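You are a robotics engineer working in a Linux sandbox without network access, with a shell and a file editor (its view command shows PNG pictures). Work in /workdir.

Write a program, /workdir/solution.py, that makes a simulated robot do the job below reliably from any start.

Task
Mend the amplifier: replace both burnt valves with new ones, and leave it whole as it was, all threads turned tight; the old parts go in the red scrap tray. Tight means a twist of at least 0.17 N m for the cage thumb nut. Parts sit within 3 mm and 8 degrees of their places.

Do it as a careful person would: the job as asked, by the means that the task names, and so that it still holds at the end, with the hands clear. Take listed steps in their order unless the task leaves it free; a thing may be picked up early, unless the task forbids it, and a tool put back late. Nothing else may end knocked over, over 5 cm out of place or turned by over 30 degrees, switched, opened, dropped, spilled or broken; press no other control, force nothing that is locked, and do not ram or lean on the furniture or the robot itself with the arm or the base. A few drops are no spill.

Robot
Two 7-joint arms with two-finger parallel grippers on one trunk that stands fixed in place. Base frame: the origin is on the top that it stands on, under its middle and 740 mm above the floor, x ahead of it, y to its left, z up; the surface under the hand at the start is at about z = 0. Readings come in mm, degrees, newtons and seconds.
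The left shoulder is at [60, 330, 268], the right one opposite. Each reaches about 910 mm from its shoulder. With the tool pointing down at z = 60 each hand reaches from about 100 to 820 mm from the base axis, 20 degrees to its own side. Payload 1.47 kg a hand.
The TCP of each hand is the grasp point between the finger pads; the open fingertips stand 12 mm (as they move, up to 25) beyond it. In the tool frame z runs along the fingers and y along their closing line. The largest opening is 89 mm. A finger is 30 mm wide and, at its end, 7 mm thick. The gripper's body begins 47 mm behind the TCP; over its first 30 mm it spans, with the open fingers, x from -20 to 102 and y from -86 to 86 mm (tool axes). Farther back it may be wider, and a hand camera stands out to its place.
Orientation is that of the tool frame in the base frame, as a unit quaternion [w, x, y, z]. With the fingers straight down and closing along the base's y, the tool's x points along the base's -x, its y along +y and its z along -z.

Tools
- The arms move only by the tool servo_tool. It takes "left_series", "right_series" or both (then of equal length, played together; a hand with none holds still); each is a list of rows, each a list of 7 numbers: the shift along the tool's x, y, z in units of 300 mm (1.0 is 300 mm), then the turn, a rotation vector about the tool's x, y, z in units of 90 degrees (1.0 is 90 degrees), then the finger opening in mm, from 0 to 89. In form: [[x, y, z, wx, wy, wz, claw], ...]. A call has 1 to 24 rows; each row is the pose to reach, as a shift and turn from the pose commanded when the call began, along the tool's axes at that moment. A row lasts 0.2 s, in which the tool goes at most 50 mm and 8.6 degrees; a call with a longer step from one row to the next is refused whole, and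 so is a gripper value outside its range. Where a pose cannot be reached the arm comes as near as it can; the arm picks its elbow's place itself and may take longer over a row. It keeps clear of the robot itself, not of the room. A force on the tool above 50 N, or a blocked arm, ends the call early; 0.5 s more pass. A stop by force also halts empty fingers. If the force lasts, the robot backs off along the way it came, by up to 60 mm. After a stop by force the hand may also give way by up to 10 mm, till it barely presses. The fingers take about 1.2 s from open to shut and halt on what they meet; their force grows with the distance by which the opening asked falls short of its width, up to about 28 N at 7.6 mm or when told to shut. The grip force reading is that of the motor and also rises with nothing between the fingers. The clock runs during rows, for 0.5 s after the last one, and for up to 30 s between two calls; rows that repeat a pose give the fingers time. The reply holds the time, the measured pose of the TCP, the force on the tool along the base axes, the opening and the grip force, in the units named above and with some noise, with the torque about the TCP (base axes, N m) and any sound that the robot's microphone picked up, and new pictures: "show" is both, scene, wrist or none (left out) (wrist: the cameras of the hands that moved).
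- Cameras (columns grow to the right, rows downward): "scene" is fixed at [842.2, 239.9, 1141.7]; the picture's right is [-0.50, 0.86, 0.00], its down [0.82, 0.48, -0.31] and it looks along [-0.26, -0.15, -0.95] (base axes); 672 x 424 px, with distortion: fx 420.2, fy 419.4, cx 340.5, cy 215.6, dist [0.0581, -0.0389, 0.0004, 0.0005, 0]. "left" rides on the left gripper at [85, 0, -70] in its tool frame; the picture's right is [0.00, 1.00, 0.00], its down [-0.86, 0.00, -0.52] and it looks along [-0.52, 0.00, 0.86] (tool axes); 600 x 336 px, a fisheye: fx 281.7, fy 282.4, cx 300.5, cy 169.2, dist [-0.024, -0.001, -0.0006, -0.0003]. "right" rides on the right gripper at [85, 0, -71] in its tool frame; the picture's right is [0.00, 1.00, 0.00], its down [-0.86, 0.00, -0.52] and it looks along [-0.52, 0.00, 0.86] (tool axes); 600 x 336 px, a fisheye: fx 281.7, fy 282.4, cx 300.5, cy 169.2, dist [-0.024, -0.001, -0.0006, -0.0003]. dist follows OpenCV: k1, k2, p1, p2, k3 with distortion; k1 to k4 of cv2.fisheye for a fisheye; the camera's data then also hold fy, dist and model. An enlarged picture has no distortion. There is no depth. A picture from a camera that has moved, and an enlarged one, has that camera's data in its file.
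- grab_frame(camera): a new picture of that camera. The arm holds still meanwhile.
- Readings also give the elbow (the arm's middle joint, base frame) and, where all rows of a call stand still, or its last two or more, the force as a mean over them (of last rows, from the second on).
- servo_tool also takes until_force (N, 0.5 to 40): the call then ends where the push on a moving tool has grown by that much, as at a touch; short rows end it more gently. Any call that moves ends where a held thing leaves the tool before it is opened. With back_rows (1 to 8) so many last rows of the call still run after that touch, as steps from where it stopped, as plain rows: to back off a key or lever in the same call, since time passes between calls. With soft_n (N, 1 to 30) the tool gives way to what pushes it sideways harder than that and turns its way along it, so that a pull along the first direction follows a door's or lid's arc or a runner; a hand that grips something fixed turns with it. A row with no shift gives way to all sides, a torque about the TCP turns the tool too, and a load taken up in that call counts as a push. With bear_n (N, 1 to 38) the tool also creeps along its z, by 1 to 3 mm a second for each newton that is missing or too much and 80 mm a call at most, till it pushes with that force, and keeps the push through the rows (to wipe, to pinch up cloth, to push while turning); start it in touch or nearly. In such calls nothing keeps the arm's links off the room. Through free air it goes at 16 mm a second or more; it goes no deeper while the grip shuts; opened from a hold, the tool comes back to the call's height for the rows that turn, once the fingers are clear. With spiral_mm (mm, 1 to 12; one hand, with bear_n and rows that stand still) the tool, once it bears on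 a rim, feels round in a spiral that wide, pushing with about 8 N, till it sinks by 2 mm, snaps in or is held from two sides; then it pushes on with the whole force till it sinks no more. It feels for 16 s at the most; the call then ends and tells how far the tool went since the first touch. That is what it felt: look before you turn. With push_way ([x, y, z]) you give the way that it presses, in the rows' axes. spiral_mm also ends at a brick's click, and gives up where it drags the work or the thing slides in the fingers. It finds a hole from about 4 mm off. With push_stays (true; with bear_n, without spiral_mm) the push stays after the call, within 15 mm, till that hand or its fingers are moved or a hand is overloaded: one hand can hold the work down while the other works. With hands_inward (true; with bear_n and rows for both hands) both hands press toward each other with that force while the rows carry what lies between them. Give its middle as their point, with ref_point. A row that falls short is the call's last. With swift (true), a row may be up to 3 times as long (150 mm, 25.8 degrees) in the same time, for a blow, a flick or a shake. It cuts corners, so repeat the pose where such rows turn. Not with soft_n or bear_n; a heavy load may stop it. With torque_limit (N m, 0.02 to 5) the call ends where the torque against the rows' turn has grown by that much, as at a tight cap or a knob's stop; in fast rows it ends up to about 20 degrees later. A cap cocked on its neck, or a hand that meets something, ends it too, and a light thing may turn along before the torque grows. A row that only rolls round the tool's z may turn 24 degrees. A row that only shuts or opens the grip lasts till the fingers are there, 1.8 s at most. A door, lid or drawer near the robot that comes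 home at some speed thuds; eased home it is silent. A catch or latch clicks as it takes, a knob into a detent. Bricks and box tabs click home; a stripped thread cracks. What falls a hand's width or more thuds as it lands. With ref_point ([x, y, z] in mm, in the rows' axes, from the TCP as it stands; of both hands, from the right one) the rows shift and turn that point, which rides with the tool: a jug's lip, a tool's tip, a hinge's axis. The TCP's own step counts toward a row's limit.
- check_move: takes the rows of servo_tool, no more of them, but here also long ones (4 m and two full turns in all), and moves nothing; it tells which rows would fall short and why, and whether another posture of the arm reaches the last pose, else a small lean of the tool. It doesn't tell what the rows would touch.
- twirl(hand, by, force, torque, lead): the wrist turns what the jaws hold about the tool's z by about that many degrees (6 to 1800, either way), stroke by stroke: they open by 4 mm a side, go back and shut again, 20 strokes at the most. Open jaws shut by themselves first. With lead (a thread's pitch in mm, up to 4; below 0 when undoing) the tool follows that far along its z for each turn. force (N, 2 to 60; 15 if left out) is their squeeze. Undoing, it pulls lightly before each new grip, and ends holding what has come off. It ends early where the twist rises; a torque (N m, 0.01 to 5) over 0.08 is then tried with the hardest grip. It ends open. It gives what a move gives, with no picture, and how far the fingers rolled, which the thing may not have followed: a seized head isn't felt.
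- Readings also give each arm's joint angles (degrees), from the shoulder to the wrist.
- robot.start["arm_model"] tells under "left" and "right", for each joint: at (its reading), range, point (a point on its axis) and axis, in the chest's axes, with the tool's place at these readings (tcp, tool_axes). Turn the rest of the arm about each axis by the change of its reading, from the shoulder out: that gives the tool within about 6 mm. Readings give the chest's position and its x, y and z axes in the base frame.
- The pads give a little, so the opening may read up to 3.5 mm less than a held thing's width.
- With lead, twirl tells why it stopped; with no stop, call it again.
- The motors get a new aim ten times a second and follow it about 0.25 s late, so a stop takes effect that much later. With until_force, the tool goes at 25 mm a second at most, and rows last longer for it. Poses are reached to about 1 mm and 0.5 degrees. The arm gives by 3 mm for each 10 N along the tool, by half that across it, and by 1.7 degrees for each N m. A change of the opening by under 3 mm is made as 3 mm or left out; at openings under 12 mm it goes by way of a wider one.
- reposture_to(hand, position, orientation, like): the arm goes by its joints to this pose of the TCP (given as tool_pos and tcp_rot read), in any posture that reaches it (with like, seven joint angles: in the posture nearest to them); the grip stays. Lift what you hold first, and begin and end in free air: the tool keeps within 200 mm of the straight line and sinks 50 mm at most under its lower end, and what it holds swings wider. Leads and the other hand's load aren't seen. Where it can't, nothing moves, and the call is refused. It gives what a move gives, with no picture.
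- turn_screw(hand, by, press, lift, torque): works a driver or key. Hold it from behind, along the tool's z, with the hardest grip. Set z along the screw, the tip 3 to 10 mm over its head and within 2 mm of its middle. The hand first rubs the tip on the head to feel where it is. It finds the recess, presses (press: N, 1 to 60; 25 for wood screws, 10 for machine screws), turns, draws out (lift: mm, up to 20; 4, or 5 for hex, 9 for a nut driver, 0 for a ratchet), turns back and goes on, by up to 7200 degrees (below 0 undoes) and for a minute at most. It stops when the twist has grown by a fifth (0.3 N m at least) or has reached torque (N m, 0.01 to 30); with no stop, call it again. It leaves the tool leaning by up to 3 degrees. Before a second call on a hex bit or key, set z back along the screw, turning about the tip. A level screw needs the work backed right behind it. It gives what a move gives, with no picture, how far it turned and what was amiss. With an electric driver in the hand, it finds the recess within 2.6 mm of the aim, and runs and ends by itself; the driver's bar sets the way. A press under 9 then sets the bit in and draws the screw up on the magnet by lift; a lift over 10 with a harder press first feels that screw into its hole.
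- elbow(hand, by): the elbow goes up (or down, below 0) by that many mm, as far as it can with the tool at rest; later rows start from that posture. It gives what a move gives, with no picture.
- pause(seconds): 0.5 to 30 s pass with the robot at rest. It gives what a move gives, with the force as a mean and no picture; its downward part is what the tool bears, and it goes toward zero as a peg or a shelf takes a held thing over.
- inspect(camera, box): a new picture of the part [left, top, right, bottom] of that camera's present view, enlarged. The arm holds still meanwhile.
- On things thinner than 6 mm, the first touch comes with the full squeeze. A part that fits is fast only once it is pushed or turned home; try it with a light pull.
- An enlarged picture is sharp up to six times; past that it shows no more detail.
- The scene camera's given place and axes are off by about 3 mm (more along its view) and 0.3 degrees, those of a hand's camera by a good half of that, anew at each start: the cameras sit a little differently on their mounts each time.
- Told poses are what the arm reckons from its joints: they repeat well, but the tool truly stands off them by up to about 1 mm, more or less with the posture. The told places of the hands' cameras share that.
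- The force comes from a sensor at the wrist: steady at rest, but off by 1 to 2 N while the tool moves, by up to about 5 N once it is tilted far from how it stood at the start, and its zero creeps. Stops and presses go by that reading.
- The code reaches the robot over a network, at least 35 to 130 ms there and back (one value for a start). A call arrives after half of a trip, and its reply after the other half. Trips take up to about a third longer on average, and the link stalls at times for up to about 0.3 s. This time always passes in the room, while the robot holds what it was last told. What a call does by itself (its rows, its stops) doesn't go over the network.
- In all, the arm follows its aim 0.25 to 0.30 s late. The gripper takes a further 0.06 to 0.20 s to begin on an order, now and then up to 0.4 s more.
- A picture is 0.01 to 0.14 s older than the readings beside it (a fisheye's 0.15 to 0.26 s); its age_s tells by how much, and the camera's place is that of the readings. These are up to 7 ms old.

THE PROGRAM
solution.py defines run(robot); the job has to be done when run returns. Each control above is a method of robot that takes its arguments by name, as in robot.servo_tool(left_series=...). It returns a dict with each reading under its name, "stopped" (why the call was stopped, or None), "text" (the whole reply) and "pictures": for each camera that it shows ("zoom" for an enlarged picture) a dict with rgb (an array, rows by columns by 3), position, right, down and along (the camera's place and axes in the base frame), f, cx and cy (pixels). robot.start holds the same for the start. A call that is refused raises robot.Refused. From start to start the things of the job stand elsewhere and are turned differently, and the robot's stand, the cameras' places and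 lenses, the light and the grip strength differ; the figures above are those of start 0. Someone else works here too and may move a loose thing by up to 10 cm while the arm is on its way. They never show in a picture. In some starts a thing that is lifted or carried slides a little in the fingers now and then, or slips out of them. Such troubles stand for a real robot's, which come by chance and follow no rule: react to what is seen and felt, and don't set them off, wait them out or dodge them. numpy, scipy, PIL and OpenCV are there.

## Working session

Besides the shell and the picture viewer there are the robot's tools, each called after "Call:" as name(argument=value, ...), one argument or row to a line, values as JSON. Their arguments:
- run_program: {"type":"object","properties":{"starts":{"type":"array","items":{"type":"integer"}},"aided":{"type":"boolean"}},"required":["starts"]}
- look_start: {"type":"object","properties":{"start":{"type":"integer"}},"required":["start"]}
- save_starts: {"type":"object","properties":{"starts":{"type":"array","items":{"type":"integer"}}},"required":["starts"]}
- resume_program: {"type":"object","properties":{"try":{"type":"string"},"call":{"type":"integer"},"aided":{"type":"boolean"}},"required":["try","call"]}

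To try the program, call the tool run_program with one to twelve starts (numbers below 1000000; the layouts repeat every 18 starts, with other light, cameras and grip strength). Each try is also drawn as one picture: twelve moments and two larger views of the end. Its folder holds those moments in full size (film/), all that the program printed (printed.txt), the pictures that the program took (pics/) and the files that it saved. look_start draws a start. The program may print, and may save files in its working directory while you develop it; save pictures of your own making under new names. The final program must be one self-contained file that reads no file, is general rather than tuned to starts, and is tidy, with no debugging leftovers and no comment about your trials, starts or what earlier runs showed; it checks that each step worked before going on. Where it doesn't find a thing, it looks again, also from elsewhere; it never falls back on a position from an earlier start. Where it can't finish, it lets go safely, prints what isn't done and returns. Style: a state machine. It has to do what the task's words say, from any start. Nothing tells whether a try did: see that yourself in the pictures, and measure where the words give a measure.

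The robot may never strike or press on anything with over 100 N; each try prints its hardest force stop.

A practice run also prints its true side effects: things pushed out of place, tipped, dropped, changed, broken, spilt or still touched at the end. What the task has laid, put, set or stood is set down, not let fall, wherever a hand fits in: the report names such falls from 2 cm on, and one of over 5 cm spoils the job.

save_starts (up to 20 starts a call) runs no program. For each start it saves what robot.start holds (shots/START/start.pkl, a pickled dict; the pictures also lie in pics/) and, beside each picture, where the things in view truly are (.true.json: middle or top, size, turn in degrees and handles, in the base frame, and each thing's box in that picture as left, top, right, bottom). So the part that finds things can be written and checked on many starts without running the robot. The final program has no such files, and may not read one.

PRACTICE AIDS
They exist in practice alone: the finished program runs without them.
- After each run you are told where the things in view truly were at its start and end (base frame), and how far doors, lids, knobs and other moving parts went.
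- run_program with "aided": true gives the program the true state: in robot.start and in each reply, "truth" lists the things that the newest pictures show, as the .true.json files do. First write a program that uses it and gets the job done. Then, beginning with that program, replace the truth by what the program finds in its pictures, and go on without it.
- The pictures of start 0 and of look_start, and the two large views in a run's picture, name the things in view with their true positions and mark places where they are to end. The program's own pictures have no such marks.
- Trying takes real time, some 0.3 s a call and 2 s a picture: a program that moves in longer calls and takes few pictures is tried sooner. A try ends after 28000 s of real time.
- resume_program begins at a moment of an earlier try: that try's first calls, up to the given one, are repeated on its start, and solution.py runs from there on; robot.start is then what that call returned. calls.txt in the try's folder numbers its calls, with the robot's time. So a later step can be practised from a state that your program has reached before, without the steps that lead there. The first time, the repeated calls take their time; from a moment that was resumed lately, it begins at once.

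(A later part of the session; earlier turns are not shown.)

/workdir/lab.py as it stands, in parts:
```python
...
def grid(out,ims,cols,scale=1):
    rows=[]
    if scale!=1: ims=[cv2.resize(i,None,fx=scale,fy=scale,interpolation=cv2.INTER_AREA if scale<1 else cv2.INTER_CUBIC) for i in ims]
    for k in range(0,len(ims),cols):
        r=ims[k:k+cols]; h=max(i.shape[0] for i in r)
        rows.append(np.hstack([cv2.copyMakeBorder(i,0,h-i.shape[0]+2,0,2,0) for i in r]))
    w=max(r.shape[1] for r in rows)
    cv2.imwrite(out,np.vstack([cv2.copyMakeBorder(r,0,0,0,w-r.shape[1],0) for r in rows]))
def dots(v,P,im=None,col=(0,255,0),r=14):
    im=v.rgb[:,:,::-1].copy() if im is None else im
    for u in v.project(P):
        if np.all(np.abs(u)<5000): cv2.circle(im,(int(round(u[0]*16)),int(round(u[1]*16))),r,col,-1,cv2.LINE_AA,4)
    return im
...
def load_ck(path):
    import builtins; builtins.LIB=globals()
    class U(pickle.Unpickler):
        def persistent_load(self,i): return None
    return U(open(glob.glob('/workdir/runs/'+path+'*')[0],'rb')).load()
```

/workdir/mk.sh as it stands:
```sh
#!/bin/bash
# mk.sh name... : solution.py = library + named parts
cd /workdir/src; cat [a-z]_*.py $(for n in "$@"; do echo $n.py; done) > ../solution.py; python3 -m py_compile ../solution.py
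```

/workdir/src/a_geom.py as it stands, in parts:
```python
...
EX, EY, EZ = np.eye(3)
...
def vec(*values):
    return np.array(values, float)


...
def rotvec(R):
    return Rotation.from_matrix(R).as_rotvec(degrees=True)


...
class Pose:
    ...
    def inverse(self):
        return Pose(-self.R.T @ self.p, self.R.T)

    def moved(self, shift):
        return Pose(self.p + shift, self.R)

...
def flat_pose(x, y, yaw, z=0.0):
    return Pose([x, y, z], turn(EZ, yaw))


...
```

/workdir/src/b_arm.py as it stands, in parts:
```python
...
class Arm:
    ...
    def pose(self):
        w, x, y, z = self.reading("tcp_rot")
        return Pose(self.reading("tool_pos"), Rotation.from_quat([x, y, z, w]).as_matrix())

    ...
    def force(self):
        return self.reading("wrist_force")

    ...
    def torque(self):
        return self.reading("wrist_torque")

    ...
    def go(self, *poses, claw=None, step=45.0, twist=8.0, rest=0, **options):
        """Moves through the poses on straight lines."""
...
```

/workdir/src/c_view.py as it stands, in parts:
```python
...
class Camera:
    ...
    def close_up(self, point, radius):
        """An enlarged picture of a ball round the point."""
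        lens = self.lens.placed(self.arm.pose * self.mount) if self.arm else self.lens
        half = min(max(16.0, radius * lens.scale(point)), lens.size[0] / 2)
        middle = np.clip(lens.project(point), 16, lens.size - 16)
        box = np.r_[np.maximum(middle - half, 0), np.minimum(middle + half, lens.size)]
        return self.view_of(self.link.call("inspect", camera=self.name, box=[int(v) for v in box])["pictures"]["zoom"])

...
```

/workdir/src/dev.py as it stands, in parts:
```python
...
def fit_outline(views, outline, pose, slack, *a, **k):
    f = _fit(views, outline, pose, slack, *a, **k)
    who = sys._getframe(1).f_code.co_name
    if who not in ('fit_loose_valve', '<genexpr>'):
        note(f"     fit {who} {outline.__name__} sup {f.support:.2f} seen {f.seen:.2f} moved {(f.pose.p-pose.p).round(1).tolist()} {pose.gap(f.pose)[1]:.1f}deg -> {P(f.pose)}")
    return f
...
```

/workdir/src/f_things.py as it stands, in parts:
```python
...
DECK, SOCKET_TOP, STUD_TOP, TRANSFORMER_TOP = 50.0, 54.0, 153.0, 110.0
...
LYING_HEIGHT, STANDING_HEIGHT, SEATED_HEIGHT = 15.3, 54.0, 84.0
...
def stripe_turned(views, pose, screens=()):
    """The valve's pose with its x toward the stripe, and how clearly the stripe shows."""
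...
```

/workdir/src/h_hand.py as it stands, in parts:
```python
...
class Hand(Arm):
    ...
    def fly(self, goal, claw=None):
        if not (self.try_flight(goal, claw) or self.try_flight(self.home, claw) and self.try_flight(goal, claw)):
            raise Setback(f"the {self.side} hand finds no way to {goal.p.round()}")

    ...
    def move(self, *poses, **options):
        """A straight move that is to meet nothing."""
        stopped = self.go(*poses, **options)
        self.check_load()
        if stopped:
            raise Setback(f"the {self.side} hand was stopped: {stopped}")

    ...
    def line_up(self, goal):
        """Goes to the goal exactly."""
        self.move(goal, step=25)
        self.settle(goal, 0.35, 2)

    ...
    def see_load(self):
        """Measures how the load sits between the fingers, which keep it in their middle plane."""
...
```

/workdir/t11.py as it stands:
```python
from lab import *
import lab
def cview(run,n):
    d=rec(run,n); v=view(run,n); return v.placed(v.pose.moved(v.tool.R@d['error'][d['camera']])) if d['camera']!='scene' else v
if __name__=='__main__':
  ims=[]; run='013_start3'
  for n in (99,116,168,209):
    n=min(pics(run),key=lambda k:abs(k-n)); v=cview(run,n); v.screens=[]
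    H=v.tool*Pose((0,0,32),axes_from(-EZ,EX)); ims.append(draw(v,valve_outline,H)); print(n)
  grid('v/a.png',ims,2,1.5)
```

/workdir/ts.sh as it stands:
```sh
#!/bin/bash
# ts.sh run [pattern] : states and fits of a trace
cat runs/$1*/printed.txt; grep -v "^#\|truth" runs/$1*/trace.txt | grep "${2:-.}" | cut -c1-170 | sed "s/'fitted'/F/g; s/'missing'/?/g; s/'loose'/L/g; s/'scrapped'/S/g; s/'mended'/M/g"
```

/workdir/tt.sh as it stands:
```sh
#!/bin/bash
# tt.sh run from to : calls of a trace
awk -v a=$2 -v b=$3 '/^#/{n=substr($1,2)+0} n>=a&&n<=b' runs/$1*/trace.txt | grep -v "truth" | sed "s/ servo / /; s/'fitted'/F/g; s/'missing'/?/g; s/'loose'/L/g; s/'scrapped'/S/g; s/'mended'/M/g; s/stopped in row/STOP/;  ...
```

```bash
cd /workdir; ./ts.sh 019 | grep -v "furnish\|mount_error" | cut -c1-190
```

```text
pick_up: the new valve has slipped out of the right hand
plug: the new valve does not go into its socket
pick_up: the new valve has slipped out of the left hand
pick_up: the left hand finds no way to [245. 302.  89.]
== fetch_lying (call 144) real 855s [L, L, L, S, S, L, L]
== roll_away (call 144) real 856s [L, L, L, S, S, L, L]
     fit sight valve_outline sup 0.58 seen 1.00 moved [0.0, -0.8, 0.0] 0.8deg -> [663.0,-236.3,15.3] yaw 83.8 z[0.094,0.995,-0.035]
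== find_again (call 154) real 891s [L, L, L, S, S, L, L]
      fit_loose_valve 1.00 [669.6,-236.9,15.6] yaw 80.0 z[0.122,0.991,-0.048]
      looks_burnt False
== fetch_lying (call 158) real 905s [L, L, L, S, S, L, L]
== pick_up (call 158) real 905s [L, L, L, S, S, L, L]
     fit sight valve_outline sup 0.78 seen 1.00 moved [-0.1, 0.0, 0.0] 0.4deg -> [669.5,-236.9,15.3] yaw 83.0 z[0.115,0.993,-0.035]
== hand_over (call 168) real 945s [L, L, L, S, S, 'held', L]
     fit see_load valve_outline sup 0.70 seen 0.91 moved [-0.1, 0.7, -0.6] 0.4deg -> [499.0,-130.2,268.3] yaw -101.1 z[0.125,0.75,0.65]
     fit circle valve_outline sup 0.72 seen 0.87 moved [1.4, -2.0, -0.5] 0.6deg -> [500.4,-132.2,267.7] yaw -101.1 z[0.134,0.751,0.647]
      stripe_turned [500.4,-132.2,267.7] yaw -148.9 z[0.134,0.751,0.647] clarity 0.62
== plug (call 187) real 1039s [L, L, L, S, S, 'held', L]
     fit see_load valve_outline sup 0.70 seen 0.87 moved [1.2, 0.2, 0.9] 0.6deg -> [563.6,43.5,208.9] yaw -1.8 z[0.007,0.004,1.0]
     fit plug socket_outline sup 1.00 seen 1.00 moved [0.1, 0.1, -0.0] 0.0deg -> [561.3,42.6,54.0] yaw -1.8 z[0.0,-0.0,1.0]
== check_seat (call 199) real 1100s [L, L, L, S, S, M, L]
     fit sight valve_outline sup 0.72 seen 1.00 moved [1.2, -0.2, 0.1] 0.0deg -> [562.4,42.3,84.1] yaw -1.8 z[-0.0,0.0,1.0]
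== fetch_lying (call 200) real 1101s [L, L, L, S, S, M, L]
== pick_up (call 200) real 1103s [L, L, L, S, S, M, L]
     fit sight valve_outline sup 0.79 seen 0.92 moved [-0.2, -0.5, -0.7] 0.5deg -> [602.7,-138.1,39.4] yaw -90.0 z[0.046,0.578,0.815]
!! SETBACK pick_up
== recover (call 211) real 1146s [L, L, L, S, S, M, ?]
== survey (call 214) real 1157s [L, L, L, S, S, M, ?]
== search_seats (call 223) real 1188s [L, L, L, S, S, M, ?]
== search_block (call 223) real 1188s [L, L, L, S, S, M, ?]
     fit search_block block_outline sup 1.00 seen 1.00 moved [-1.5, -0.0, -0.0] 0.0deg -> [599.5,-241.9,-0.0] yaw 85.2 z[0.0,-0.0,1.0]
     fit search_block block_outline sup 1.00 seen 1.00 moved [0.9, -0.0, -0.0] 0.2deg -> [600.4,-241.9,-0.0] yaw 85.4 z[0.0,-0.0,1.0]
     fit search_block valve_outline sup 0.13 seen 1.00 moved [0.3, -1.4, 0.0] 0.6deg -> [603.7,-206.5,54.0] yaw 85.4 z[-0.008,0.007,1.0]
     fit search_block valve_outline sup 0.07 seen 1.00 moved [0.3, 1.7, 0.0] 0.7deg -> [597.7,-277.2,54.0] yaw 85.4 z[-0.012,-0.001,1.0]
      likely valve [[608, -150, 0], [488, -490, 0], [460, -470, 0], [516, -502, 0], [832, -398, 0], [400, -442, 0], [428, -458, 0], [848, -426, 0]]
      fit_loose_valve 1.00 [601.4,-137.4,37.1] yaw -90.1 z[0.045,0.548,0.836]
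      looks_burnt False
== fetch_lying (call 234) real 1228s [L, L, L, S, S, M, L]
== pick_up (call 234) real 1229s [L, L, L, S, S, M, L]
     fit sight valve_outline sup 0.81 seen 0.89 moved [-0.4, 0.2, 0.3] 0.0deg -> [601.0,-137.3,37.4] yaw -90.1 z[0.045,0.548,0.836]
== set_aside (call 244) real 1268s [L, L, L, S, S, M, 'held']
== find_again (call 250) real 1300s [L, L, L, S, S, M, L]
      fit_loose_valve 1.00 [441.6,-176.6,16.3] yaw 167.7 z[-0.966,0.253,-0.054]
      looks_burnt False
== fetch_lying (call 254) real 1319s [L, L, L, S, S, M, L]
== pick_up (call 254) real 1320s [L, L, L, S, S, M, L]
     fit sight valve_outline sup 0.85 seen 1.00 moved [-0.3, 0.4, -0.0] 0.3deg -> [441.3,-176.2,15.3] yaw 165.3 z[-0.966,0.258,-0.035]
== hand_over (call 263) real 1348s [L, L, L, S, S, M, 'held']
     fit see_load valve_outline sup 0.76 seen 0.87 moved [-1.4, 0.5, -1.0] 0.2deg -> [497.7,-130.3,269.3] yaw -77.4 z[0.131,0.75,0.648]
     fit circle valve_outline sup 0.77 seen 0.82 moved [1.6, -2.2, 0.0] 0.2deg -> [499.3,-132.5,269.3] yaw -77.4 z[0.128,0.75,0.649]
      stripe_turned [499.3,-132.5,269.3] yaw -151.0 z[0.128,0.75,0.649] clarity 0.63
== plug (call 282) real 1441s [L, L, L, S, S, M, 'held']
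     fit see_load valve_outline sup 0.81 seen 0.88 moved [0.8, 0.1, 0.7] 0.7deg -> [564.2,94.8,209.6] yaw -1.7 z[0.006,0.012,1.0]
     fit plug socket_outline sup 1.00 seen 1.00 moved [0.2, 0.1, 0.0] 0.0deg -> [562.9,94.7,54.0] yaw -1.8 z[0.0,0.0,1.0]
!! SETBACK plug
== recover (call 295) real 1620s [L, L, L, S, S, M, 'held']
== survey (call 297) real 1626s [L, L, L, S, S, M, 'held']
== set_aside (call 308) real 1680s [L, L, L, S, S, M, 'held']
== find_again (call 313) real 1715s [L, L, L, S, S, M, L]
      fit_loose_valve 1.00 [266.1,307.0,11.6] yaw 120.1 z[-0.496,0.868,-0.027]
      looks_burnt False
== measure (call 317) real 1740s [L, L, L, S, S, M, L]
     fit measure stud_outline sup 0.94 seen 1.00 moved [0.3, 0.3, -0.0] 0.0deg -> [564.3,136.8,142.5] yaw 88.2 z[-0.0,-0.0,1.0]
     fit measure stud_outline sup 0.91 seen 1.00 moved [-0.2, -0.5, -0.0] 0.0deg -> [559.6,0.1,142.5] yaw 88.2 z[0.0,-0.0,1.0]
== fetch_lying (call 321) real 1755s [L, L, L, S, S, M, L]
== pick_up (call 321) real 1758s [L, L, L, S, S, M, L]
     fit sight valve_outline sup 0.88 seen 1.00 moved [-0.3, -1.5, 0.0] 0.2deg -> [265.8,305.5,15.3] yaw 119.8 z[-0.5,0.865,-0.035]
== set_aside (call 331) real 1798s [L, L, L, S, S, M, 'held']
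== find_again (call 336) real 1827s [L, L, L, S, S, M, L]
      fit_loose_valve 1.00 [262.1,306.2,14.2] yaw 24.5 z[0.938,0.346,-0.018]
      looks_burnt False
== fetch_lying (call 340) real 1850s [L, L, L, S, S, M, L]
== pick_up (call 340) real 1852s [L, L, L, S, S, M, L]
     fit sight valve_outline sup 0.83 seen 1.00 moved [-0.5, -0.0, 0.0] 0.6deg -> [261.5,306.2,15.3] yaw 20.3 z[0.934,0.355,-0.035]
== set_aside (call 350) real 1895s [L, L, L, S, S, M, 'held']
== find_again (call 355) real 1915s [L, L, L, S, S, M, L]
      fit_loose_valve 1.00 [264.0,294.8,14.9] yaw -0.0 z[0.999,0.001,-0.041]
      looks_burnt False
== fetch_lying (call 365) real 1961s [L, L, L, S, S, M, L]
== pick_up (call 365) real 1963s [L, L, L, S, S, M, L]
     fit sight valve_outline sup 0.85 seen 1.00 moved [0.1, 0.0, -0.0] 0.1deg -> [264.1,294.8,15.3] yaw 0.1 z[0.999,0.002,-0.035]
== set_aside (call 375) real 2010s [L, L, L, S, S, M, 'held']
== find_again (call 381) real 2031s [L, L, L, S, S, M, L]
      fit_loose_valve 1.00 [260.6,306.8,15.1] yaw 16.3 z[0.938,0.342,-0.049]
      looks_burnt False
== fetch_lying (call 385) real 2055s [L, L, L, S, S, M, L]
== pick_up (call 385) real 2057s [L, L, L, S, S, M, L]
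     fit sight valve_outline sup 0.77 seen 1.00 moved [0.3, 0.0, -0.0] 0.0deg -> [260.9,306.8,15.3] yaw 20.0 z[0.939,0.343,-0.035]
== set_aside (call 394) real 2098s [L, L, L, S, S, M, 'held']
== find_again (call 400) real 2117s [L, L, L, S, S, M, L]
      fit_loose_valve 1.00 [261.2,307.7,14.4] yaw 16.6 z[0.939,0.338,-0.061]
      looks_burnt False
== fetch_lying (call 410) real 2162s [L, L, L, S, S, M, L]
== pick_up (call 410) real 2164s [L, L, L, S, S, M, L]
     fit sight valve_outline sup 0.86 seen 1.00 moved [-1.1, -0.4, 0.0] 0.1deg -> [260.2,307.3,15.3] yaw 19.8 z[0.94,0.34,-0.035]
== set_aside (call 420) real 2209s [L, L, L, S, S, M, 'held']
== find_again (call 426) real 2236s [L, L, L, S, S, M, L]
      fit_loose_valve 1.00 [261.5,306.1,15.8] yaw 23.6 z[0.938,0.342,-0.049]
      looks_burnt False
== fetch_lying (call 436) real 2285s [L, L, L, S, S, M, L]
== pick_up (call 436) real 2287s [L, L, L, S, S, M, L]
     fit sight valve_outline sup 0.86 seen 1.00 moved [-0.8, -0.0, 0.0] 0.1deg -> [260.7,306.1,15.3] yaw 20.1 z[0.938,0.344,-0.035]
== set_aside (call 446) real 2330s [L, L, L, S, S, M, 'held']
== find_again (call 452) real 2351s [L, L, L, S, S, M, L]
      fit_loose_valve 1.00 [261.1,307.5,14.4] yaw 16.5 z[0.942,0.331,-0.062]
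      looks_burnt False
== fetch_lying (call 462) real 2396s [L, L, L, S, S, M, L]
== pick_up (call 462) real 2399s [L, L, L, S, S, M, L]
     fit sight valve_outline sup 0.76 seen 1.00 moved [-0.1, -0.2, 0.0] 0.2deg -> [261.0,307.4,15.3] yaw 19.4 z[0.942,0.335,-0.035]
== set_aside (call 472) real 2439s [L, L, L, S, S, M, 'held']
== find_again (call 478) real 2471s [L, L, L, S, S, M, L]
      fit_loose_valve 1.00 [262.3,299.7,15.1] yaw 0.0 z[0.999,0.011,-0.043]
      looks_burnt False
== fetch_lying (call 488) real 2515s [L, L, L, S, S, M, L]
== pick_up (call 488) real 2517s [L, L, L, S, S, M, L]
     fit sight valve_outline sup 0.89 seen 1.00 moved [0.2, -0.0, -0.0] 0.2deg -> [262.5,299.7,15.3] yaw 0.6 z[0.999,0.014,-0.035]
== set_aside (call 497) real 2557s [L, L, L, S, S, M, 'held']
== find_again (call 503) real 2584s [L, L, L, S, S, M, L]
      fit_loose_valve 1.00 [261.8,300.1,14.8] yaw -0.0 z[0.999,0.0,-0.04]
      looks_burnt False
== fetch_lying (call 508) real 2610s [L, L, L, S, S, M, L]
== pick_up (call 508) real 2612s [L, L, L, S, S, M, L]
     fit sight valve_outline sup 0.86 seen 1.00 moved [-0.0, 0.2, 0.0] 0.5deg -> [261.8,300.3,15.3] yaw 0.0 z[0.999,0.009,-0.035]
== set_aside (call 518) real 2655s [L, L, L, S, S, M, 'held']
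== find_again (call 524) real 2680s [L, L, L, S, S, M, L]
      fit_loose_valve 1.00 [262.1,306.0,14.1] yaw 15.7 z[0.94,0.338,-0.052]
      looks_burnt False
== fetch_lying (call 534) real 2729s [L, L, L, S, S, M, L]
== pick_up (call 534) real 2731s [L, L, L, S, S, M, L]
     fit sight valve_outline sup 0.77 seen 1.00 moved [0.3, 0.2, -0.0] 0.5deg -> [262.5,306.2,15.3] yaw 19.8 z[0.938,0.346,-0.035]
== set_aside (call 544) real 2771s [L, L, L, S, S, M, 'held']
== find_again (call 550) real 2795s [L, L, L, S, S, M, L]
      fit_loose_valve 1.00 [261.4,301.4,15.0] yaw 0.0 z[0.999,0.006,-0.053]
      looks_burnt False
== fetch_lying (call 561) real 2844s [L, L, L, S, S, M, L]
== pick_up (call 561) real 2846s [L, L, L, S, S, M, L]
     fit sight valve_outline sup 0.72 seen 1.00 moved [0.3, 0.1, -0.0] 0.2deg -> [261.8,301.5,15.3] yaw 0.3 z[0.999,0.009,-0.035]
== set_aside (call 571) real 2886s [L, L, L, S, S, M, 'held']
== find_again (call 577) real 2906s [L, L, L, S, S, M, L]
      fit_loose_valve 1.00 [260.6,306.8,14.9] yaw 15.2 z[0.94,0.34,-0.029]
      looks_burnt False
== fetch_lying (call 581) real 2931s [L, L, L, S, S, M, L]
== pick_up (call 581) real 2933s [L, L, L, S, S, M, L]
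     fit sight valve_outline sup 0.87 seen 1.00 moved [0.2, -0.0, -0.0] 0.2deg -> [260.8,306.7,15.3] yaw 19.9 z[0.938,0.344,-0.035]
== set_aside (call 590) real 2973s [L, L, L, S, S, M, 'held']
== find_again (call 596) real 2993s [L, L, L, S, S, M, L]
      fit_loose_valve 1.00 [261.2,307.1,15.4] yaw 23.2 z[0.938,0.34,-0.06]
      looks_burnt False
== fetch_lying (call 606) real 3040s [L, L, L, S, S, M, L]
== pick_up (call 606) real 3042s [L, L, L, S, S, M, L]
     fit sight valve_outline sup 0.74 seen 1.00 moved [-0.7, -0.4, 0.0] 0.2deg -> [260.6,306.7,15.3] yaw 19.9 z[0.938,0.345,-0.035]
!! SETBACK pick_up
== recover (call 616) real 3084s [L, L, L, S, S, M, ?]
== survey (call 618) real 3088s [L, L, L, S, S, M, ?]
== search_seats (call 628) real 3126s [L, L, L, S, S, M, ?]
== search_near (call 628) real 3126s [L, L, L, S, S, M, ?]
      likely valve [[242, 291, 0], [370, 131, 0], [130, 287, 0], [430, 139, 0], [130, 379, 0], [130, 319, 0], [430, 171, 0], [454, 107, 0]]
      fit_loose_valve 1.00 [255.2,306.3,15.0] yaw -158.7 z[0.927,0.375,0.02]
      looks_burnt False
== fetch_lying (call 648) real 3185s [L, L, L, S, S, M, L]
== pick_up (call 648) real 3186s [L, L, L, S, S, M, L]
!! SETBACK pick_up
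```

View /workdir/runs/019_start85/film.png

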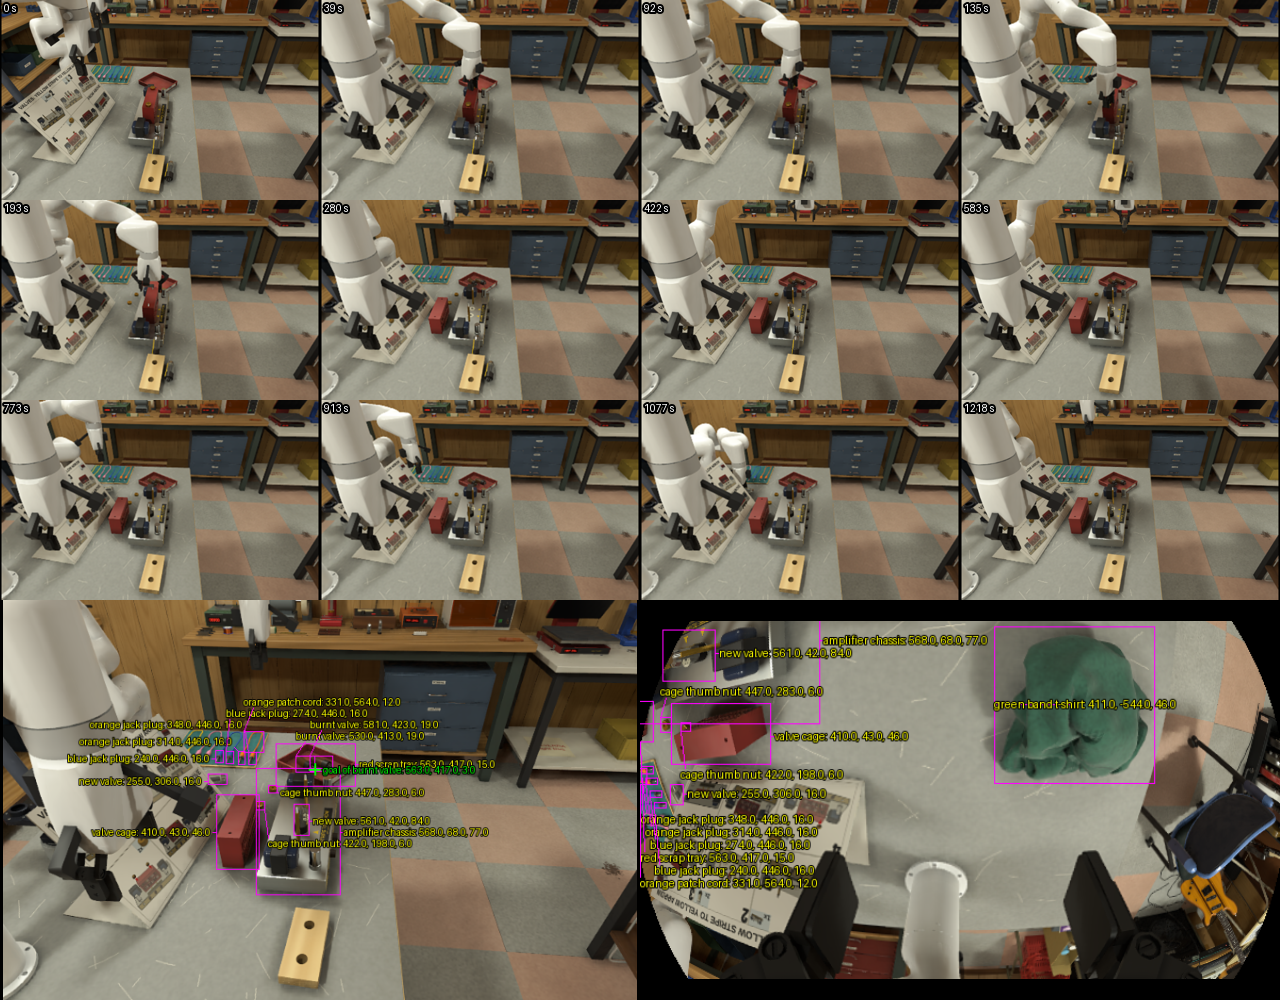

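```bash
cd /workdir; ./tt.sh 019 187 212 230; echo; ./tt.sh 019 236 246 200; echo; ./tt.sh 019 282 296 260; echo; ./tt.sh 019 610 617 200
```

```text
#187 t=366.5 (9r) r[11] [420.7,-381.0,358.9] F[0.1,0.0,0.5] T[0.0,0.01,-0.02] op 88.4/0.0 j7 1.0
== plug (call 187) real 1039s [L, L, L, S, S, 'held', L]
#188 t=371.0 (13r) l[19] [561.9,42.5,239.7] F[-0.2,0.0,0.1] T[-0.01,-0.04,-0.01] op 28.9/28.2 j7 75.7
#189 t=371.0 (2r) inspe left
     fit see_load valve_outline sup 0.70 seen 0.87 moved [1.2, 0.2, 0.9] 0.6deg -> [563.6,43.5,208.9] yaw -1.8 z[0.007,0.004,1.0]
#190 t=372.0 (3r) l[1] [559.6,42.4,238.7] F[-0.2,-0.1,0.0] T[0.0,-0.03,0.0] op 28.9/27.7 j7 76.4
#191 t=373.7 (5r) l[5] [559.6,42.7,183.6] F[-0.3,-0.2,0.0] T[0.02,-0.05,0.01] op 28.9/28.0 j7 75.5
#192 t=373.7 (1r) inspe left
     fit plug socket_outline sup 1.00 seen 1.00 moved [0.1, 0.1, -0.0] 0.0deg -> [561.3,42.6,54.0] yaw -1.8 z[0.0,-0.0,1.0]
#193 t=375.1 (4r) l[3] [559.9,43.0,132.5] F[-0.4,-0.3,0.1] T[0.03,-0.08,0.0] op 28.9/28.5 j7 74.4
#194 t=375.9 (3r) l[1] [558.9,40.7,134.2] F[-0.3,0.2,-0.1] T[-0.04,-0.06,0.0] op 28.9/27.8 j7 73.5
#195 t=376.8 (3r) l[1] [559.3,42.0,134.0] F[-0.2,-0.2,0.1] T[0.01,-0.05,0.0] op 28.9/27.8 j7 73.4
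#196 t=378.1 (5r) l[5] [559.4,41.7,128.0] F[-0.3,-0.3,0.2] T[-0.04,-0.05,0.0] op 28.9/27.4 j7 73.2 until_force=3 STOP 3 : FORCE
#197 t=382.2 (16r) l[2] [560.8,41.0,114.8] F[-0.3,0.4,1.0] T[0.0,-0.09,-0.01] op 28.9/27.6 j7 73.2 bear_n=30 spiral_mm=4 the left tool went since the first touch: [0.4, -0.7, -7.9] heard: snap STOP 2 : it sank and bears again, or 
#198 t=383.4 (3r) l[1] [560.8,41.0,114.7] F[-0.3,0.1,0.2] T[-0.02,-0.05,0.0] op 40.3/0.0 j7 73.2
#199 t=384.9 (3r) l[4] [559.8,39.7,189.7] F[-0.3,-0.1,0.4] T[0.0,-0.06,-0.01] op 40.3/0.0 j7 75.4
== check_seat (call 199) real 1100s [L, L, L, S, S, M, L]
#200 t=384.9 (1r) inspe left
     fit sight valve_outline sup 0.72 seen 1.00 moved [1.2, -0.2, 0.1] 0.0deg -> [562.4,42.3,84.1] yaw -1.8 z[-0.0,0.0,1.0]
== fetch_lying (call 200) real 1101s [L, L, L, S, S, M, L]
== pick_up (call 200) real 1103s [L, L, L, S, S, M, L]
#201 t=389.9 (10r) l[12] [419.8,379.5,360.4] F[-0.2,0.0,0.1] T[-0.01,-0.04,0.0] op 88.4/0.0 j7 12.4
#202 t=391.1 (3r) elbow l[0] [420.1,379.1,360.0] F[-0.2,-0.2,0.5] T[0.02,-0.05,0.0] op 88.4/0.1 j7 3.2 left hand out of reach, approached as far as the arm can: row 1
#203 t=394.4 (6r) r[13] [602.2,-148.1,98.0] F[0.0,0.0,0.7] T[0.0,0.01,-0.01] op 54.3/0.0 j7 109.1
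#204 t=394.4 (1r) inspe right
     fit sight valve_outline sup 0.79 seen 0.92 moved [-0.2, -0.5, -0.7] 0.5deg -> [602.7,-138.1,39.4] yaw -90.0 z[0.046,0.578,0.815]
#205 t=395.7 (2r) r[1] [602.0,-148.1,98.0] F[0.0,0.1,0.8] T[-0.02,0.02,-0.01] op 45.5/0.1 j7 109.3
#206 t=396.5 (2r) r[1] [601.1,-148.8,97.9] F[-0.1,-0.7,0.8] T[0.09,0.0,-0.03] op 45.5/0.0 j7 109.4
#207 t=397.4 (2r) r[1] [602.1,-148.2,99.1] F[0.0,-0.1,0.7] T[0.01,0.01,-0.01] op 45.5/0.1 j7 109.0
#208 t=398.2 (2r) r[1] [601.1,-149.1,98.9] F[0.1,-0.1,0.7] T[0.02,0.02,-0.01] op 45.5/0.1 j7 108.9
#209 t=401.6 (7r) r[13] [601.7,-149.0,37.6] F[0.1,0.0,0.5] T[0.01,0.02,0.0] op 45.5/0.0 j7 107.8 until_force=5
#210 t=403.1 (4r) r[1] [601.8,-149.1,37.8] F[0.2,0.0,0.8] T[0.01,0.02,0.0] op 32.0/27.9 j7 107.8
#211 t=404.7 (6r) r[5] [601.2,-149.1,77.6] F[-0.1,0.0,0.1] T[0.0,0.0,-0.01] op 25.2/19.2 j7 108.5
!! SETBACK pick_up
== recover (call 211) real 1146s [L, L, L, S, S, M, ?]
#212 t=405.8 (3r) l[2] [420.0,379.2,360.3] F[-0.3,-0.2,0.5] T[0.02,-0.06,0.01] op 88.4/0.1 j7 3.3

#236 t=444.4 (2r) inspe right
     fit sight valve_outline sup 0.81 seen 0.89 moved [-0.4, 0.2, 0.3] 0.0deg -> [601.0,-137.3,37.4] yaw -90.1 z[0.045,0.548,0.836]
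#237 t=445.8 (3r) r[1] [600.5,-147.3,94.7] F[-0.1,0.1,0.7] T[-0.02,-0.01,0.0] op 46.0/0.0 j7 92.8
#238 t=446.7 (2r) r[1] [600.5,-147.3,94.7] F[-0.2,0.2,0.6] T[-0.04,-0.02,0.0] op 46.0/0.0 j7 92.8
#239 t=447.5 (2r) r[1] [600.6,-147.1,95.8] F[-0.2,0.0,0.5] T[0.01,-0.04,-0.01] op 46.0/0.0 j7 92.9
#240 t=448.5 (2r) r[1] [599.7,-147.5,94.6] F[0.0,-0.1,0.3] T[0.01,0.02,0.0] op 46.0/0.0 j7 93.1
#241 t=451.5 (6r) r[12] [599.3,-147.2,34.5] F[0.0,-0.1,0.5] T[0.02,-0.01,-0.02] op 46.0/0.0 j7 90.6 until_force=5
#242 t=452.4 (2r) r[1] [600.5,-147.2,35.9] F[-0.1,0.0,0.7] T[0.0,-0.01,-0.01] op 46.0/0.1 j7 90.6
#243 t=453.8 (4r) r[1] [600.4,-147.2,35.8] F[-0.2,0.0,0.7] T[-0.01,0.0,-0.01] op 32.0/27.8 j7 90.7
#244 t=455.5 (5r) r[5] [600.6,-147.7,76.3] F[0.0,-0.1,0.1] T[0.02,0.0,0.0] op 32.0/28.0 j7 92.6
== set_aside (call 244) real 1268s [L, L, L, S, S, M, 'held']
#245 t=457.0 (4r) elbow r[0] [601.0,-147.6,76.6] F[-0.1,0.3,0.3] T[-0.03,0.0,-0.01] op 32.0/27.6 j7 111.7 right hand out of reach, approached as far as the arm can: row 1
#246 t=461.8 (14r) r[19] [468.5,-184.0,60.7] F[-0.6,-1.0,-0.6] T[0.11,-0.09,0.08] op 32.0/27.7 j7 109.2

#282 t=517.2 (9r) r[11] [420.4,-381.4,358.8] F[0.0,0.0,0.6] T[-0.01,0.0,0.01] op 88.9/0.1 j7 3.4
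== plug (call 282) real 1441s [L, L, L, S, S, M, 'held']
#283 t=520.7 (11r) l[14] [563.4,94.8,241.2] F[-0.4,-0.1,0.2] T[0.01,-0.06,-0.01] op 28.9/27.2 j7 71.1
#284 t=520.7 (1r) inspe left
     fit see_load valve_outline sup 0.81 seen 0.88 moved [0.8, 0.1, 0.7] 0.7deg -> [564.2,94.8,209.6] yaw -1.7 z[0.006,0.012,1.0]
#285 t=521.7 (3r) l[1] [562.0,94.4,240.2] F[-0.1,-0.3,0.3] T[0.02,-0.03,-0.01] op 28.9/28.0 j7 71.4
#286 t=523.3 (5r) l[5] [561.3,94.0,185.1] F[-0.5,-0.3,0.2] T[0.03,-0.09,-0.01] op 28.9/27.9 j7 69.8
#287 t=523.3 (2r) inspe left
     fit plug socket_outline sup 1.00 seen 1.00 moved [0.2, 0.1, 0.0] 0.0deg -> [562.9,94.7,54.0] yaw -1.8 z[0.0,0.0,1.0]
#288 t=524.7 (4r) l[3] [561.7,94.3,135.0] F[-0.3,-0.1,0.2] T[0.0,-0.06,-0.01] op 28.9/27.9 j7 68.1
#289 t=525.6 (3r) l[1] [561.6,94.3,134.7] F[-0.4,-0.4,0.2] T[0.04,-0.08,0.0] op 28.9/27.9 j7 68.1
#290 t=526.4 (3r) l[1] [562.7,94.6,134.2] F[-0.2,-0.2,0.0] T[0.02,-0.05,0.0] op 28.9/27.5 j7 68.0
#291 t=527.9 (5r) l[5] [562.8,93.8,126.8] F[-0.5,-0.4,0.5] T[-0.02,-0.06,-0.02] op 28.9/27.0 j7 67.8 until_force=3 STOP 4 : FORCE
#292 t=545.5 (68r) l[2] [565.7,98.1,119.7] F[0.4,0.8,4.7] T[0.12,-0.13,-0.08] op 28.3/27.0 j7 64.1 bear_n=30 spiral_mm=4 the left tool went since the first touch: [2.9, 4.0, -3.0]
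#293 t=562.4 (63r) l[2] [565.6,97.9,120.1] F[0.4,1.1,9.0] T[0.11,-0.09,-0.08] op 28.3/27.4 j7 63.9 bear_n=38 spiral_mm=1 the left tool went since the first touch: [-0.1, -0.2, 0.4]
#294 t=564.0 (6r) l[5] [563.1,97.4,134.5] F[-0.4,-0.1,0.1] T[0.0,-0.08,-0.01] op 28.3/27.7 j7 65.4
#295 t=565.8 (6r) l[6] [559.9,93.5,234.3] F[-0.4,-0.4,0.4] T[0.05,-0.05,-0.01] op 28.1/27.5 j7 73.6
!! SETBACK plug
== recover (call 295) real 1620s [L, L, L, S, S, M, 'held']
#296 t=566.9 (3r) l[2] [560.2,93.4,234.4] F[-0.3,-0.2,0.4] T[0.02,-0.05,-0.01] op 28.1/28.0 j7 73.5

#610 t=1157.5 (2r) l[1] [246.7,301.5,89.9] F[-0.7,-0.1,0.7] T[0.0,-0.09,0.01] op 46.0/0.1 j7 -104.2
#611 t=1158.3 (3r) l[1] [245.8,301.2,88.7] F[-0.4,0.0,0.7] T[-0.02,-0.07,0.0] op 46.0/0.0 j7 -103.9
#612 t=1159.2 (2r) l[1] [245.5,301.5,89.6] F[-0.6,-0.2,0.8] T[0.02,-0.09,-0.01] op 46.0/0.0 j7 -102.8
#613 t=1162.2 (6r) l[12] [243.2,300.9,29.4] F[-0.7,-0.1,1.0] T[0.01,-0.11,0.0] op 46.0/0.1 j7 -103.0 until_force=5
#614 t=1163.1 (2r) l[1] [244.2,299.9,29.6] F[-0.6,0.0,0.7] T[-0.01,-0.09,0.0] op 46.0/0.0 j7 -104.7
#615 t=1164.5 (4r) l[1] [244.3,300.0,29.7] F[-0.7,-0.1,0.9] T[-0.03,-0.08,-0.01] op 32.0/28.3 j7 -104.7
#616 t=1166.2 (5r) l[5] [245.3,300.3,69.4] F[-0.8,-0.1,0.5] T[0.01,-0.11,-0.01] op 17.9/0.0 j7 -104.6 STOP 5 : the held thing left the tool; the commanded pose is now the measured one
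!! SETBACK pick_up
== recover (call 616) real 3084s [L, L, L, S, S, M, ?]
#617 t=1167.5 (2r) l[2] [245.3,300.3,69.3] F[-0.8,-0.1,0.5] T[0.0,-0.13,-0.01] op 26.0/0.0 j7 -104.6
```

```bash
cd /workdir; ./tt.sh 019 168 187 150 | grep -v "^ " ; ./tt.sh 019 268 281 170; cat > t20.py <<'EOF'
from t11 import *
run='019_start85'; ims=[]
for ck,ns in (('ck_187_plug',(189,192)),('ck_282_plug',(284,287))):
    job,_=load_ck(run+'/'+ck); hold=job.left.load.hold
    print(hold.p, hold.R.round(3))
    for n in ns:
        v=cview(run,n); v.screens=[]; pose=v.tool*hold
        if n in (189,284):
            f=fit_outline([v],valve_outline,pose,[2,2,2,3,3,0]); p2,c=stripe_turned([v],f.pose); print(n,'stripe turn',rotvec(f.pose.R.T@p2.R),c); pose=f.pose
        im=dots(v,pose(np.array([(16.2 if z<-10 else 14.8,0,z) for z in range(-30,30,3)])),None,(255,0,255),24)
        ims.append(im)
grid('v/a.png',ims,2,1.0)
EOF
python3 t20.py
```

```text
#168 t=337.5 (6r) r[5] [684.3,-254.5,73.7] F[0.3,1.0,0.7] T[-0.15,-0.01,0.02] op 32.0/28.1 j7 94.5
== hand_over (call 168) real 945s [L, L, L, S, S, 'held', L]
#169 t=339.9 (7r) r[9] [499.9,-157.3,272.3] F[-0.8,-0.5,-0.9] T[0.08,-0.07,-0.12] op 32.0/27.8 j7 81.3
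#170 t=339.9 (2r) inspe right
#171 t=343.4 (10r) l[13] [510.7,-64.6,323.8] F[-1.8,0.9,-1.1] T[-0.22,-0.16,0.22] op 59.5/0.1 j7 -82.0
#172 t=344.9 (5r) l[4] [510.8,-64.5,323.8] F[-1.6,0.7,-1.2] T[-0.21,-0.13,0.19] op 59.5/0.0 j7 -119.8
#173 t=344.9 (2r) inspe left
#174 t=347.3 (7r) l[8] [510.7,-64.2,323.8] F[-1.9,0.9,-1.1] T[-0.23,-0.16,0.24] op 59.5/0.2 j7 -0.8
#175 t=347.3 (3r) inspe left
#176 t=349.7 (7r) l[8] [510.2,-64.9,323.7] F[-1.7,0.9,-1.1] T[-0.22,-0.14,0.2] op 59.5/0.0 j7 119.0
#177 t=349.7 (2r) inspe left
#178 t=353.1 (9r) l[12] [513.3,-66.3,322.5] F[-1.7,0.8,-1.3] T[-0.21,-0.14,0.2] op 42.4/0.0 j7 -79.4
#179 t=353.9 (2r) l[1] [513.3,-66.3,322.5] F[-1.7,0.8,-1.2] T[-0.22,-0.13,0.21] op 42.4/0.1 j7 -79.4
#180 t=354.8 (2r) l[1] [511.1,-67.8,324.5] F[-1.8,1.0,-1.2] T[-0.23,-0.14,0.22] op 42.4/0.0 j7 -79.3
#181 t=355.6 (2r) l[1] [512.2,-66.2,324.2] F[-1.9,0.7,-0.9] T[-0.2,-0.17,0.24] op 42.4/0.0 j7 -79.5
#182 t=358.7 (9r) l[12] [505.5,-107.9,288.2] F[-1.4,0.8,-1.0] T[-0.2,-0.12,0.19] op 42.4/0.1 j7 -80.6 until_force=5
#183 t=359.5 (2r) l[1] [503.9,-108.1,287.8] F[-1.5,0.8,-1.2] T[-0.23,-0.13,0.19] op 42.4/0.1 j7 -80.3
#184 t=360.9 (4r) l[1] [503.8,-108.0,287.8] F[-2.6,1.1,-0.8] T[-0.25,-0.12,0.19] op 28.9/27.8 j7 -80.3
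#185 t=362.4 (4r) r[1] [500.4,-157.6,271.9] F[-1.2,-0.5,-0.1] T[0.05,-0.12,-0.16] op 54.3/0.0 j7 81.3
#186 t=363.6 (4r) r[3] [510.3,-203.1,324.5] F[-1.0,-0.3,-0.5] T[0.06,-0.09,-0.11] op 54.3/0.1 j7 82.3
#187 t=366.5 (9r) r[11] [420.7,-381.0,358.9] F[0.1,0.0,0.5] T[0.0,0.01,-0.02] op 88.4/0.0 j7 1.0
== plug (call 187) real 1039s [L, L, L, S, S, 'held', L]
#268 t=496.6 (4r) l[4] [509.3,-64.8,325.6] F[-1.5,0.7,-1.3] T[-0.23,-0.12,0.18] op 59.5/0.0 j7 -119.7
#269 t=496.6 (2r) inspe left
#270 t=499.0 (6r) l[8] [509.5,-64.9,325.3] F[-1.7,0.6,-1.4] T[-0.23,-0.14,0.2] op 59.5/0.0 j7 -0.7
#271 t=499.0 (2r) inspe left
#272 t=501.4 (7r) l[8] [509.4,-64.9,325.3] F[-1.9,1.0,-1.3] T[-0.25,-0.16,0.24] op 59.5/0.1 j7 119.2
#273 t=501.4 (2r) inspe left
     fit circle valve_outline sup 0.77 seen 0.82 moved [1.6, -2.2, 0.0] 0.2deg -> [499.3,-132.5,269.3] yaw -77.4 z[0.128,0.75,0.649]
      stripe_turned [499.3,-132.5,269.3] yaw -151.0 z[0.128,0.75,0.649] clarity 0.63
#274 t=505.0 (10r) l[13] [510.5,-67.1,326.5] F[-1.7,0.6,-1.2] T[-0.22,-0.14,0.2] op 42.4/0.1 j7 -81.3
#275 t=505.9 (2r) l[1] [510.6,-67.1,326.5] F[-1.7,0.7,-1.3] T[-0.23,-0.15,0.2] op 42.4/0.0 j7 -81.2
#276 t=506.7 (2r) l[1] [510.5,-67.1,325.2] F[-1.6,0.8,-1.1] T[-0.22,-0.13,0.2] op 42.4/0.0 j7 -81.7
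#277 t=507.6 (2r) l[1] [510.5,-66.9,325.6] F[-1.8,0.9,-1.4] T[-0.24,-0.15,0.21] op 42.4/0.1 j7 -81.0
#278 t=510.4 (9r) l[11] [503.2,-108.6,290.3] F[-1.8,0.8,-1.4] T[-0.23,-0.14,0.21] op 42.4/0.0 j7 -82.2 until_force=5
#279 t=511.8 (4r) l[1] [503.1,-108.3,290.4] F[-2.5,1.0,-1.0] T[-0.25,-0.12,0.19] op 28.9/28.1 j7 -82.2
#280 t=513.1 (3r) r[1] [498.8,-153.0,268.4] F[-1.1,-0.5,-0.2] T[0.07,-0.11,-0.14] op 55.1/0.1 j7 81.2
#281 t=514.3 (4r) r[3] [509.0,-199.9,319.9] F[-1.5,-0.8,-0.3] T[0.09,-0.16,-0.2] op 55.1/0.0 j7 82.1
[ 0.71560767 -0.63785425 31.65280638] [[ 0.57   0.822  0.002]
 [ 0.822 -0.57  -0.002]
 [-0.001  0.003 -1.   ]]
189 stripe turn [-2.49302736e-15 -4.68104920e-15  1.89062943e+00] 0.49995566966114363
[ 0.06430087 -0.38170944 32.31589378] [[ 0.571  0.821 -0.003]
 [ 0.821 -0.571  0.002]
 [-0.001 -0.004 -1.   ]]
284 stripe turn [-4.01181290e-15 -2.76280054e-15  3.46065248e+00] 0.5552604574912918
```

View /workdir/v/a.png

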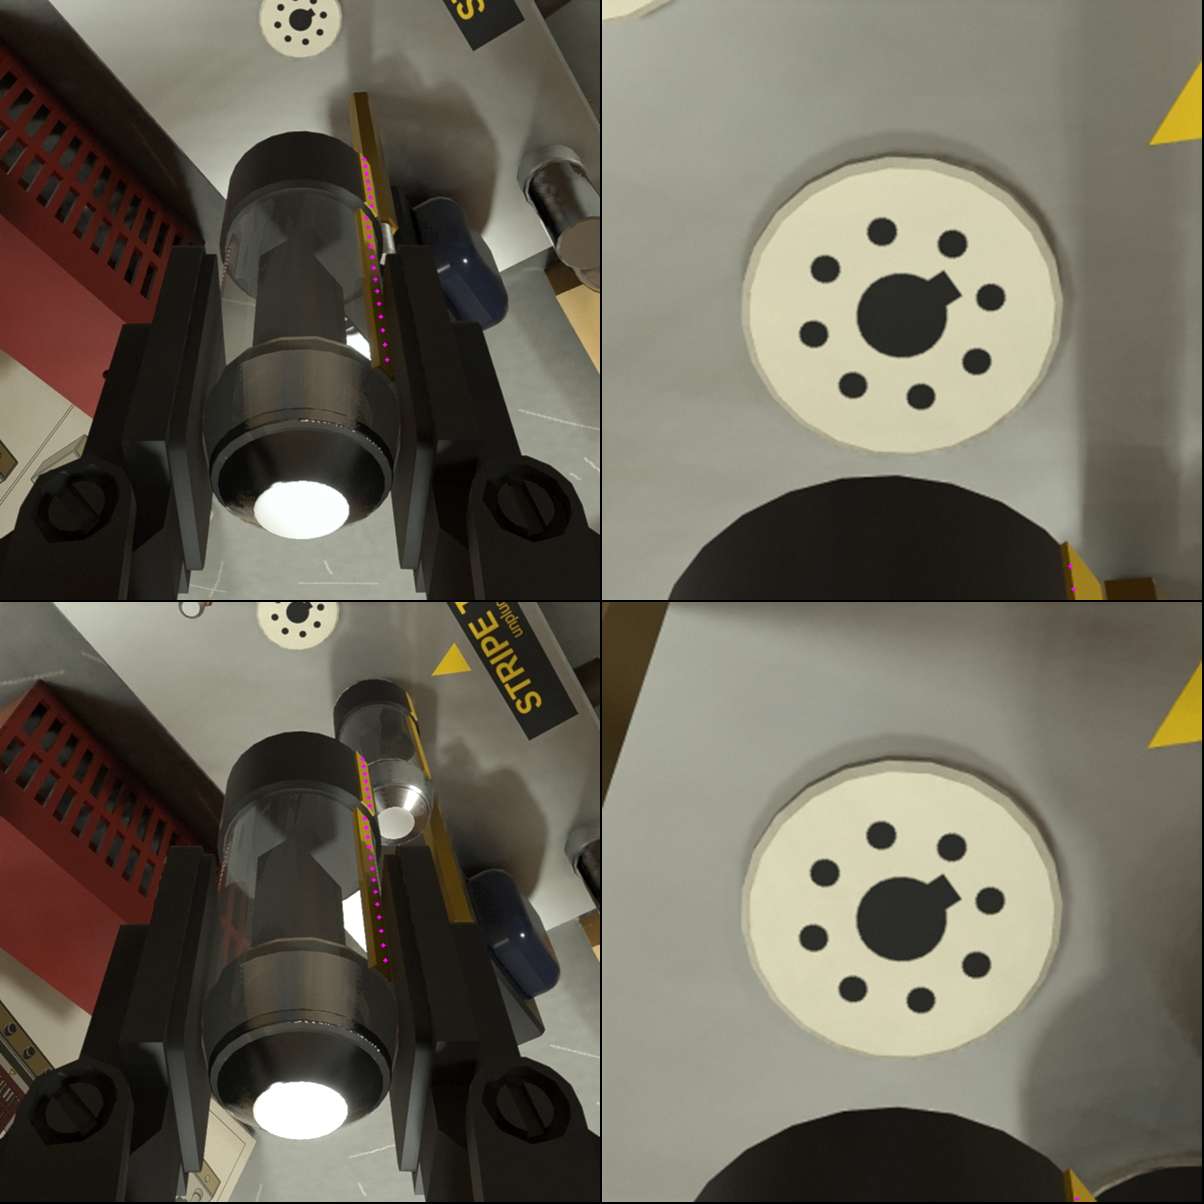

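```bash
cd /workdir; grep -h "sank" runs/019_start85/trace.txt | cut -c150-; grep -h "spiral" runs/013_start3/trace.txt | cut -c1-330; head -2 runs/019_start85/calls.txt; sed -n 280,284p runs/019_start85/calls.txt
cat > src/e13.py <<'EOF'

RESUME = '019_start85/ck_282_plug'
def FIX(job, state):
    hand, room, valve = job.hand, job.room, job.part
    seat = room.amplifier * job.socket
    hand.fly((seat * valve.hold.inverse()).moved(EZ * 125))
    first = True
    for dx, dy, dyaw in ((0,0,0),(0,-2,0),(2,0,0),(-2,0,0),(0,2,0),(0,0,8),(0,0,-8),(0,0,16),(0,3.5,0)):
        hand.move((seat * valve.hold.inverse()).moved(EZ * 70), step=20, rest=2)
        hand.see_load()
        if first:
            rim = seat.moved(EZ * (SOCKET_TOP - SEATED_HEIGHT))
            fit = fit_outline([hand.camera.close_up(rim.p, 24)], socket_outline, rim, [3, 3, 0, 0, 0, 2], fine=0.3)
            seat = seat.moved(fit.pose.p - rim.p); first = False
        tool = (seat * flat_pose(0, 0, dyaw)).moved(vec(dx, dy, 0)) * valve.hold.inverse()
        hand.line_up(tool.moved(EZ * 19))
        top = hand.aim
        print('trial', dx, dy, dyaw, 'hold', valve.hold.p.round(1), valve.hold.R[:, 2].round(3))
        for h in np.arange(14, -12, -2.0):
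            hand.go(top.moved(EZ * (h - 19)))
            v = hand.pose * valve.hold
            snap = 'snap' in hand.link.latest['text']
            print(f'  {h:.0f}: off {(v.p - seat.p).round(1)} F {hand.force} Tz {hand.torque[2]} op {hand.opening}', 'SNAP' * snap)
            if snap or hand.force[2] > 33: break
        hand.go(top.moved(EZ * 8), step=3)
        print('  out', 'pop' in hand.link.latest['text'])
    return None
EOF
./mk.sh dev e13
```

```text
ce the first touch: [0.4, -0.7, -7.9] heard: snap stopped in row 2 (left hand): it sank and bears again, or is held from two sides; the commanded pose is now the measured one
#176 t=367.0 (9r) servo r[2] [479.9,81.6,115.7] F[-0.2,-0.7,0.2] T[0.08,0.03,-0.03] op 28.8/27.7 j7 -30.1 bear_n=30 spiral_mm=3 the right tool went since the first touch: [0.5, 2.3, -9.9] heard: snap stopped in row 2 (right hand): it sank and bears again, or is held from two sides; the commanded pose is now the measured one
#217 t=428.1 (9r) servo l[2] [499.4,32.6,116.3] F[0.0,0.7,0.0] T[0.03,0.0,0.0] op 28.8/27.7 j7 -5.1 bear_n=30 spiral_mm=3 the left tool went since the first touch: [2.4, -1.1, -10.5] heard: snap stopped in row 2 (left hand): it sank and bears again, or is held from two sides; the commanded pose is now the measured one
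1 2.9 s servo_tool
2 6.0 s servo_tool
280 513.1 s servo_tool
281 514.3 s servo_tool
282 517.2 s servo_tool
283 520.7 s servo_tool
284 520.8 s inspect
```

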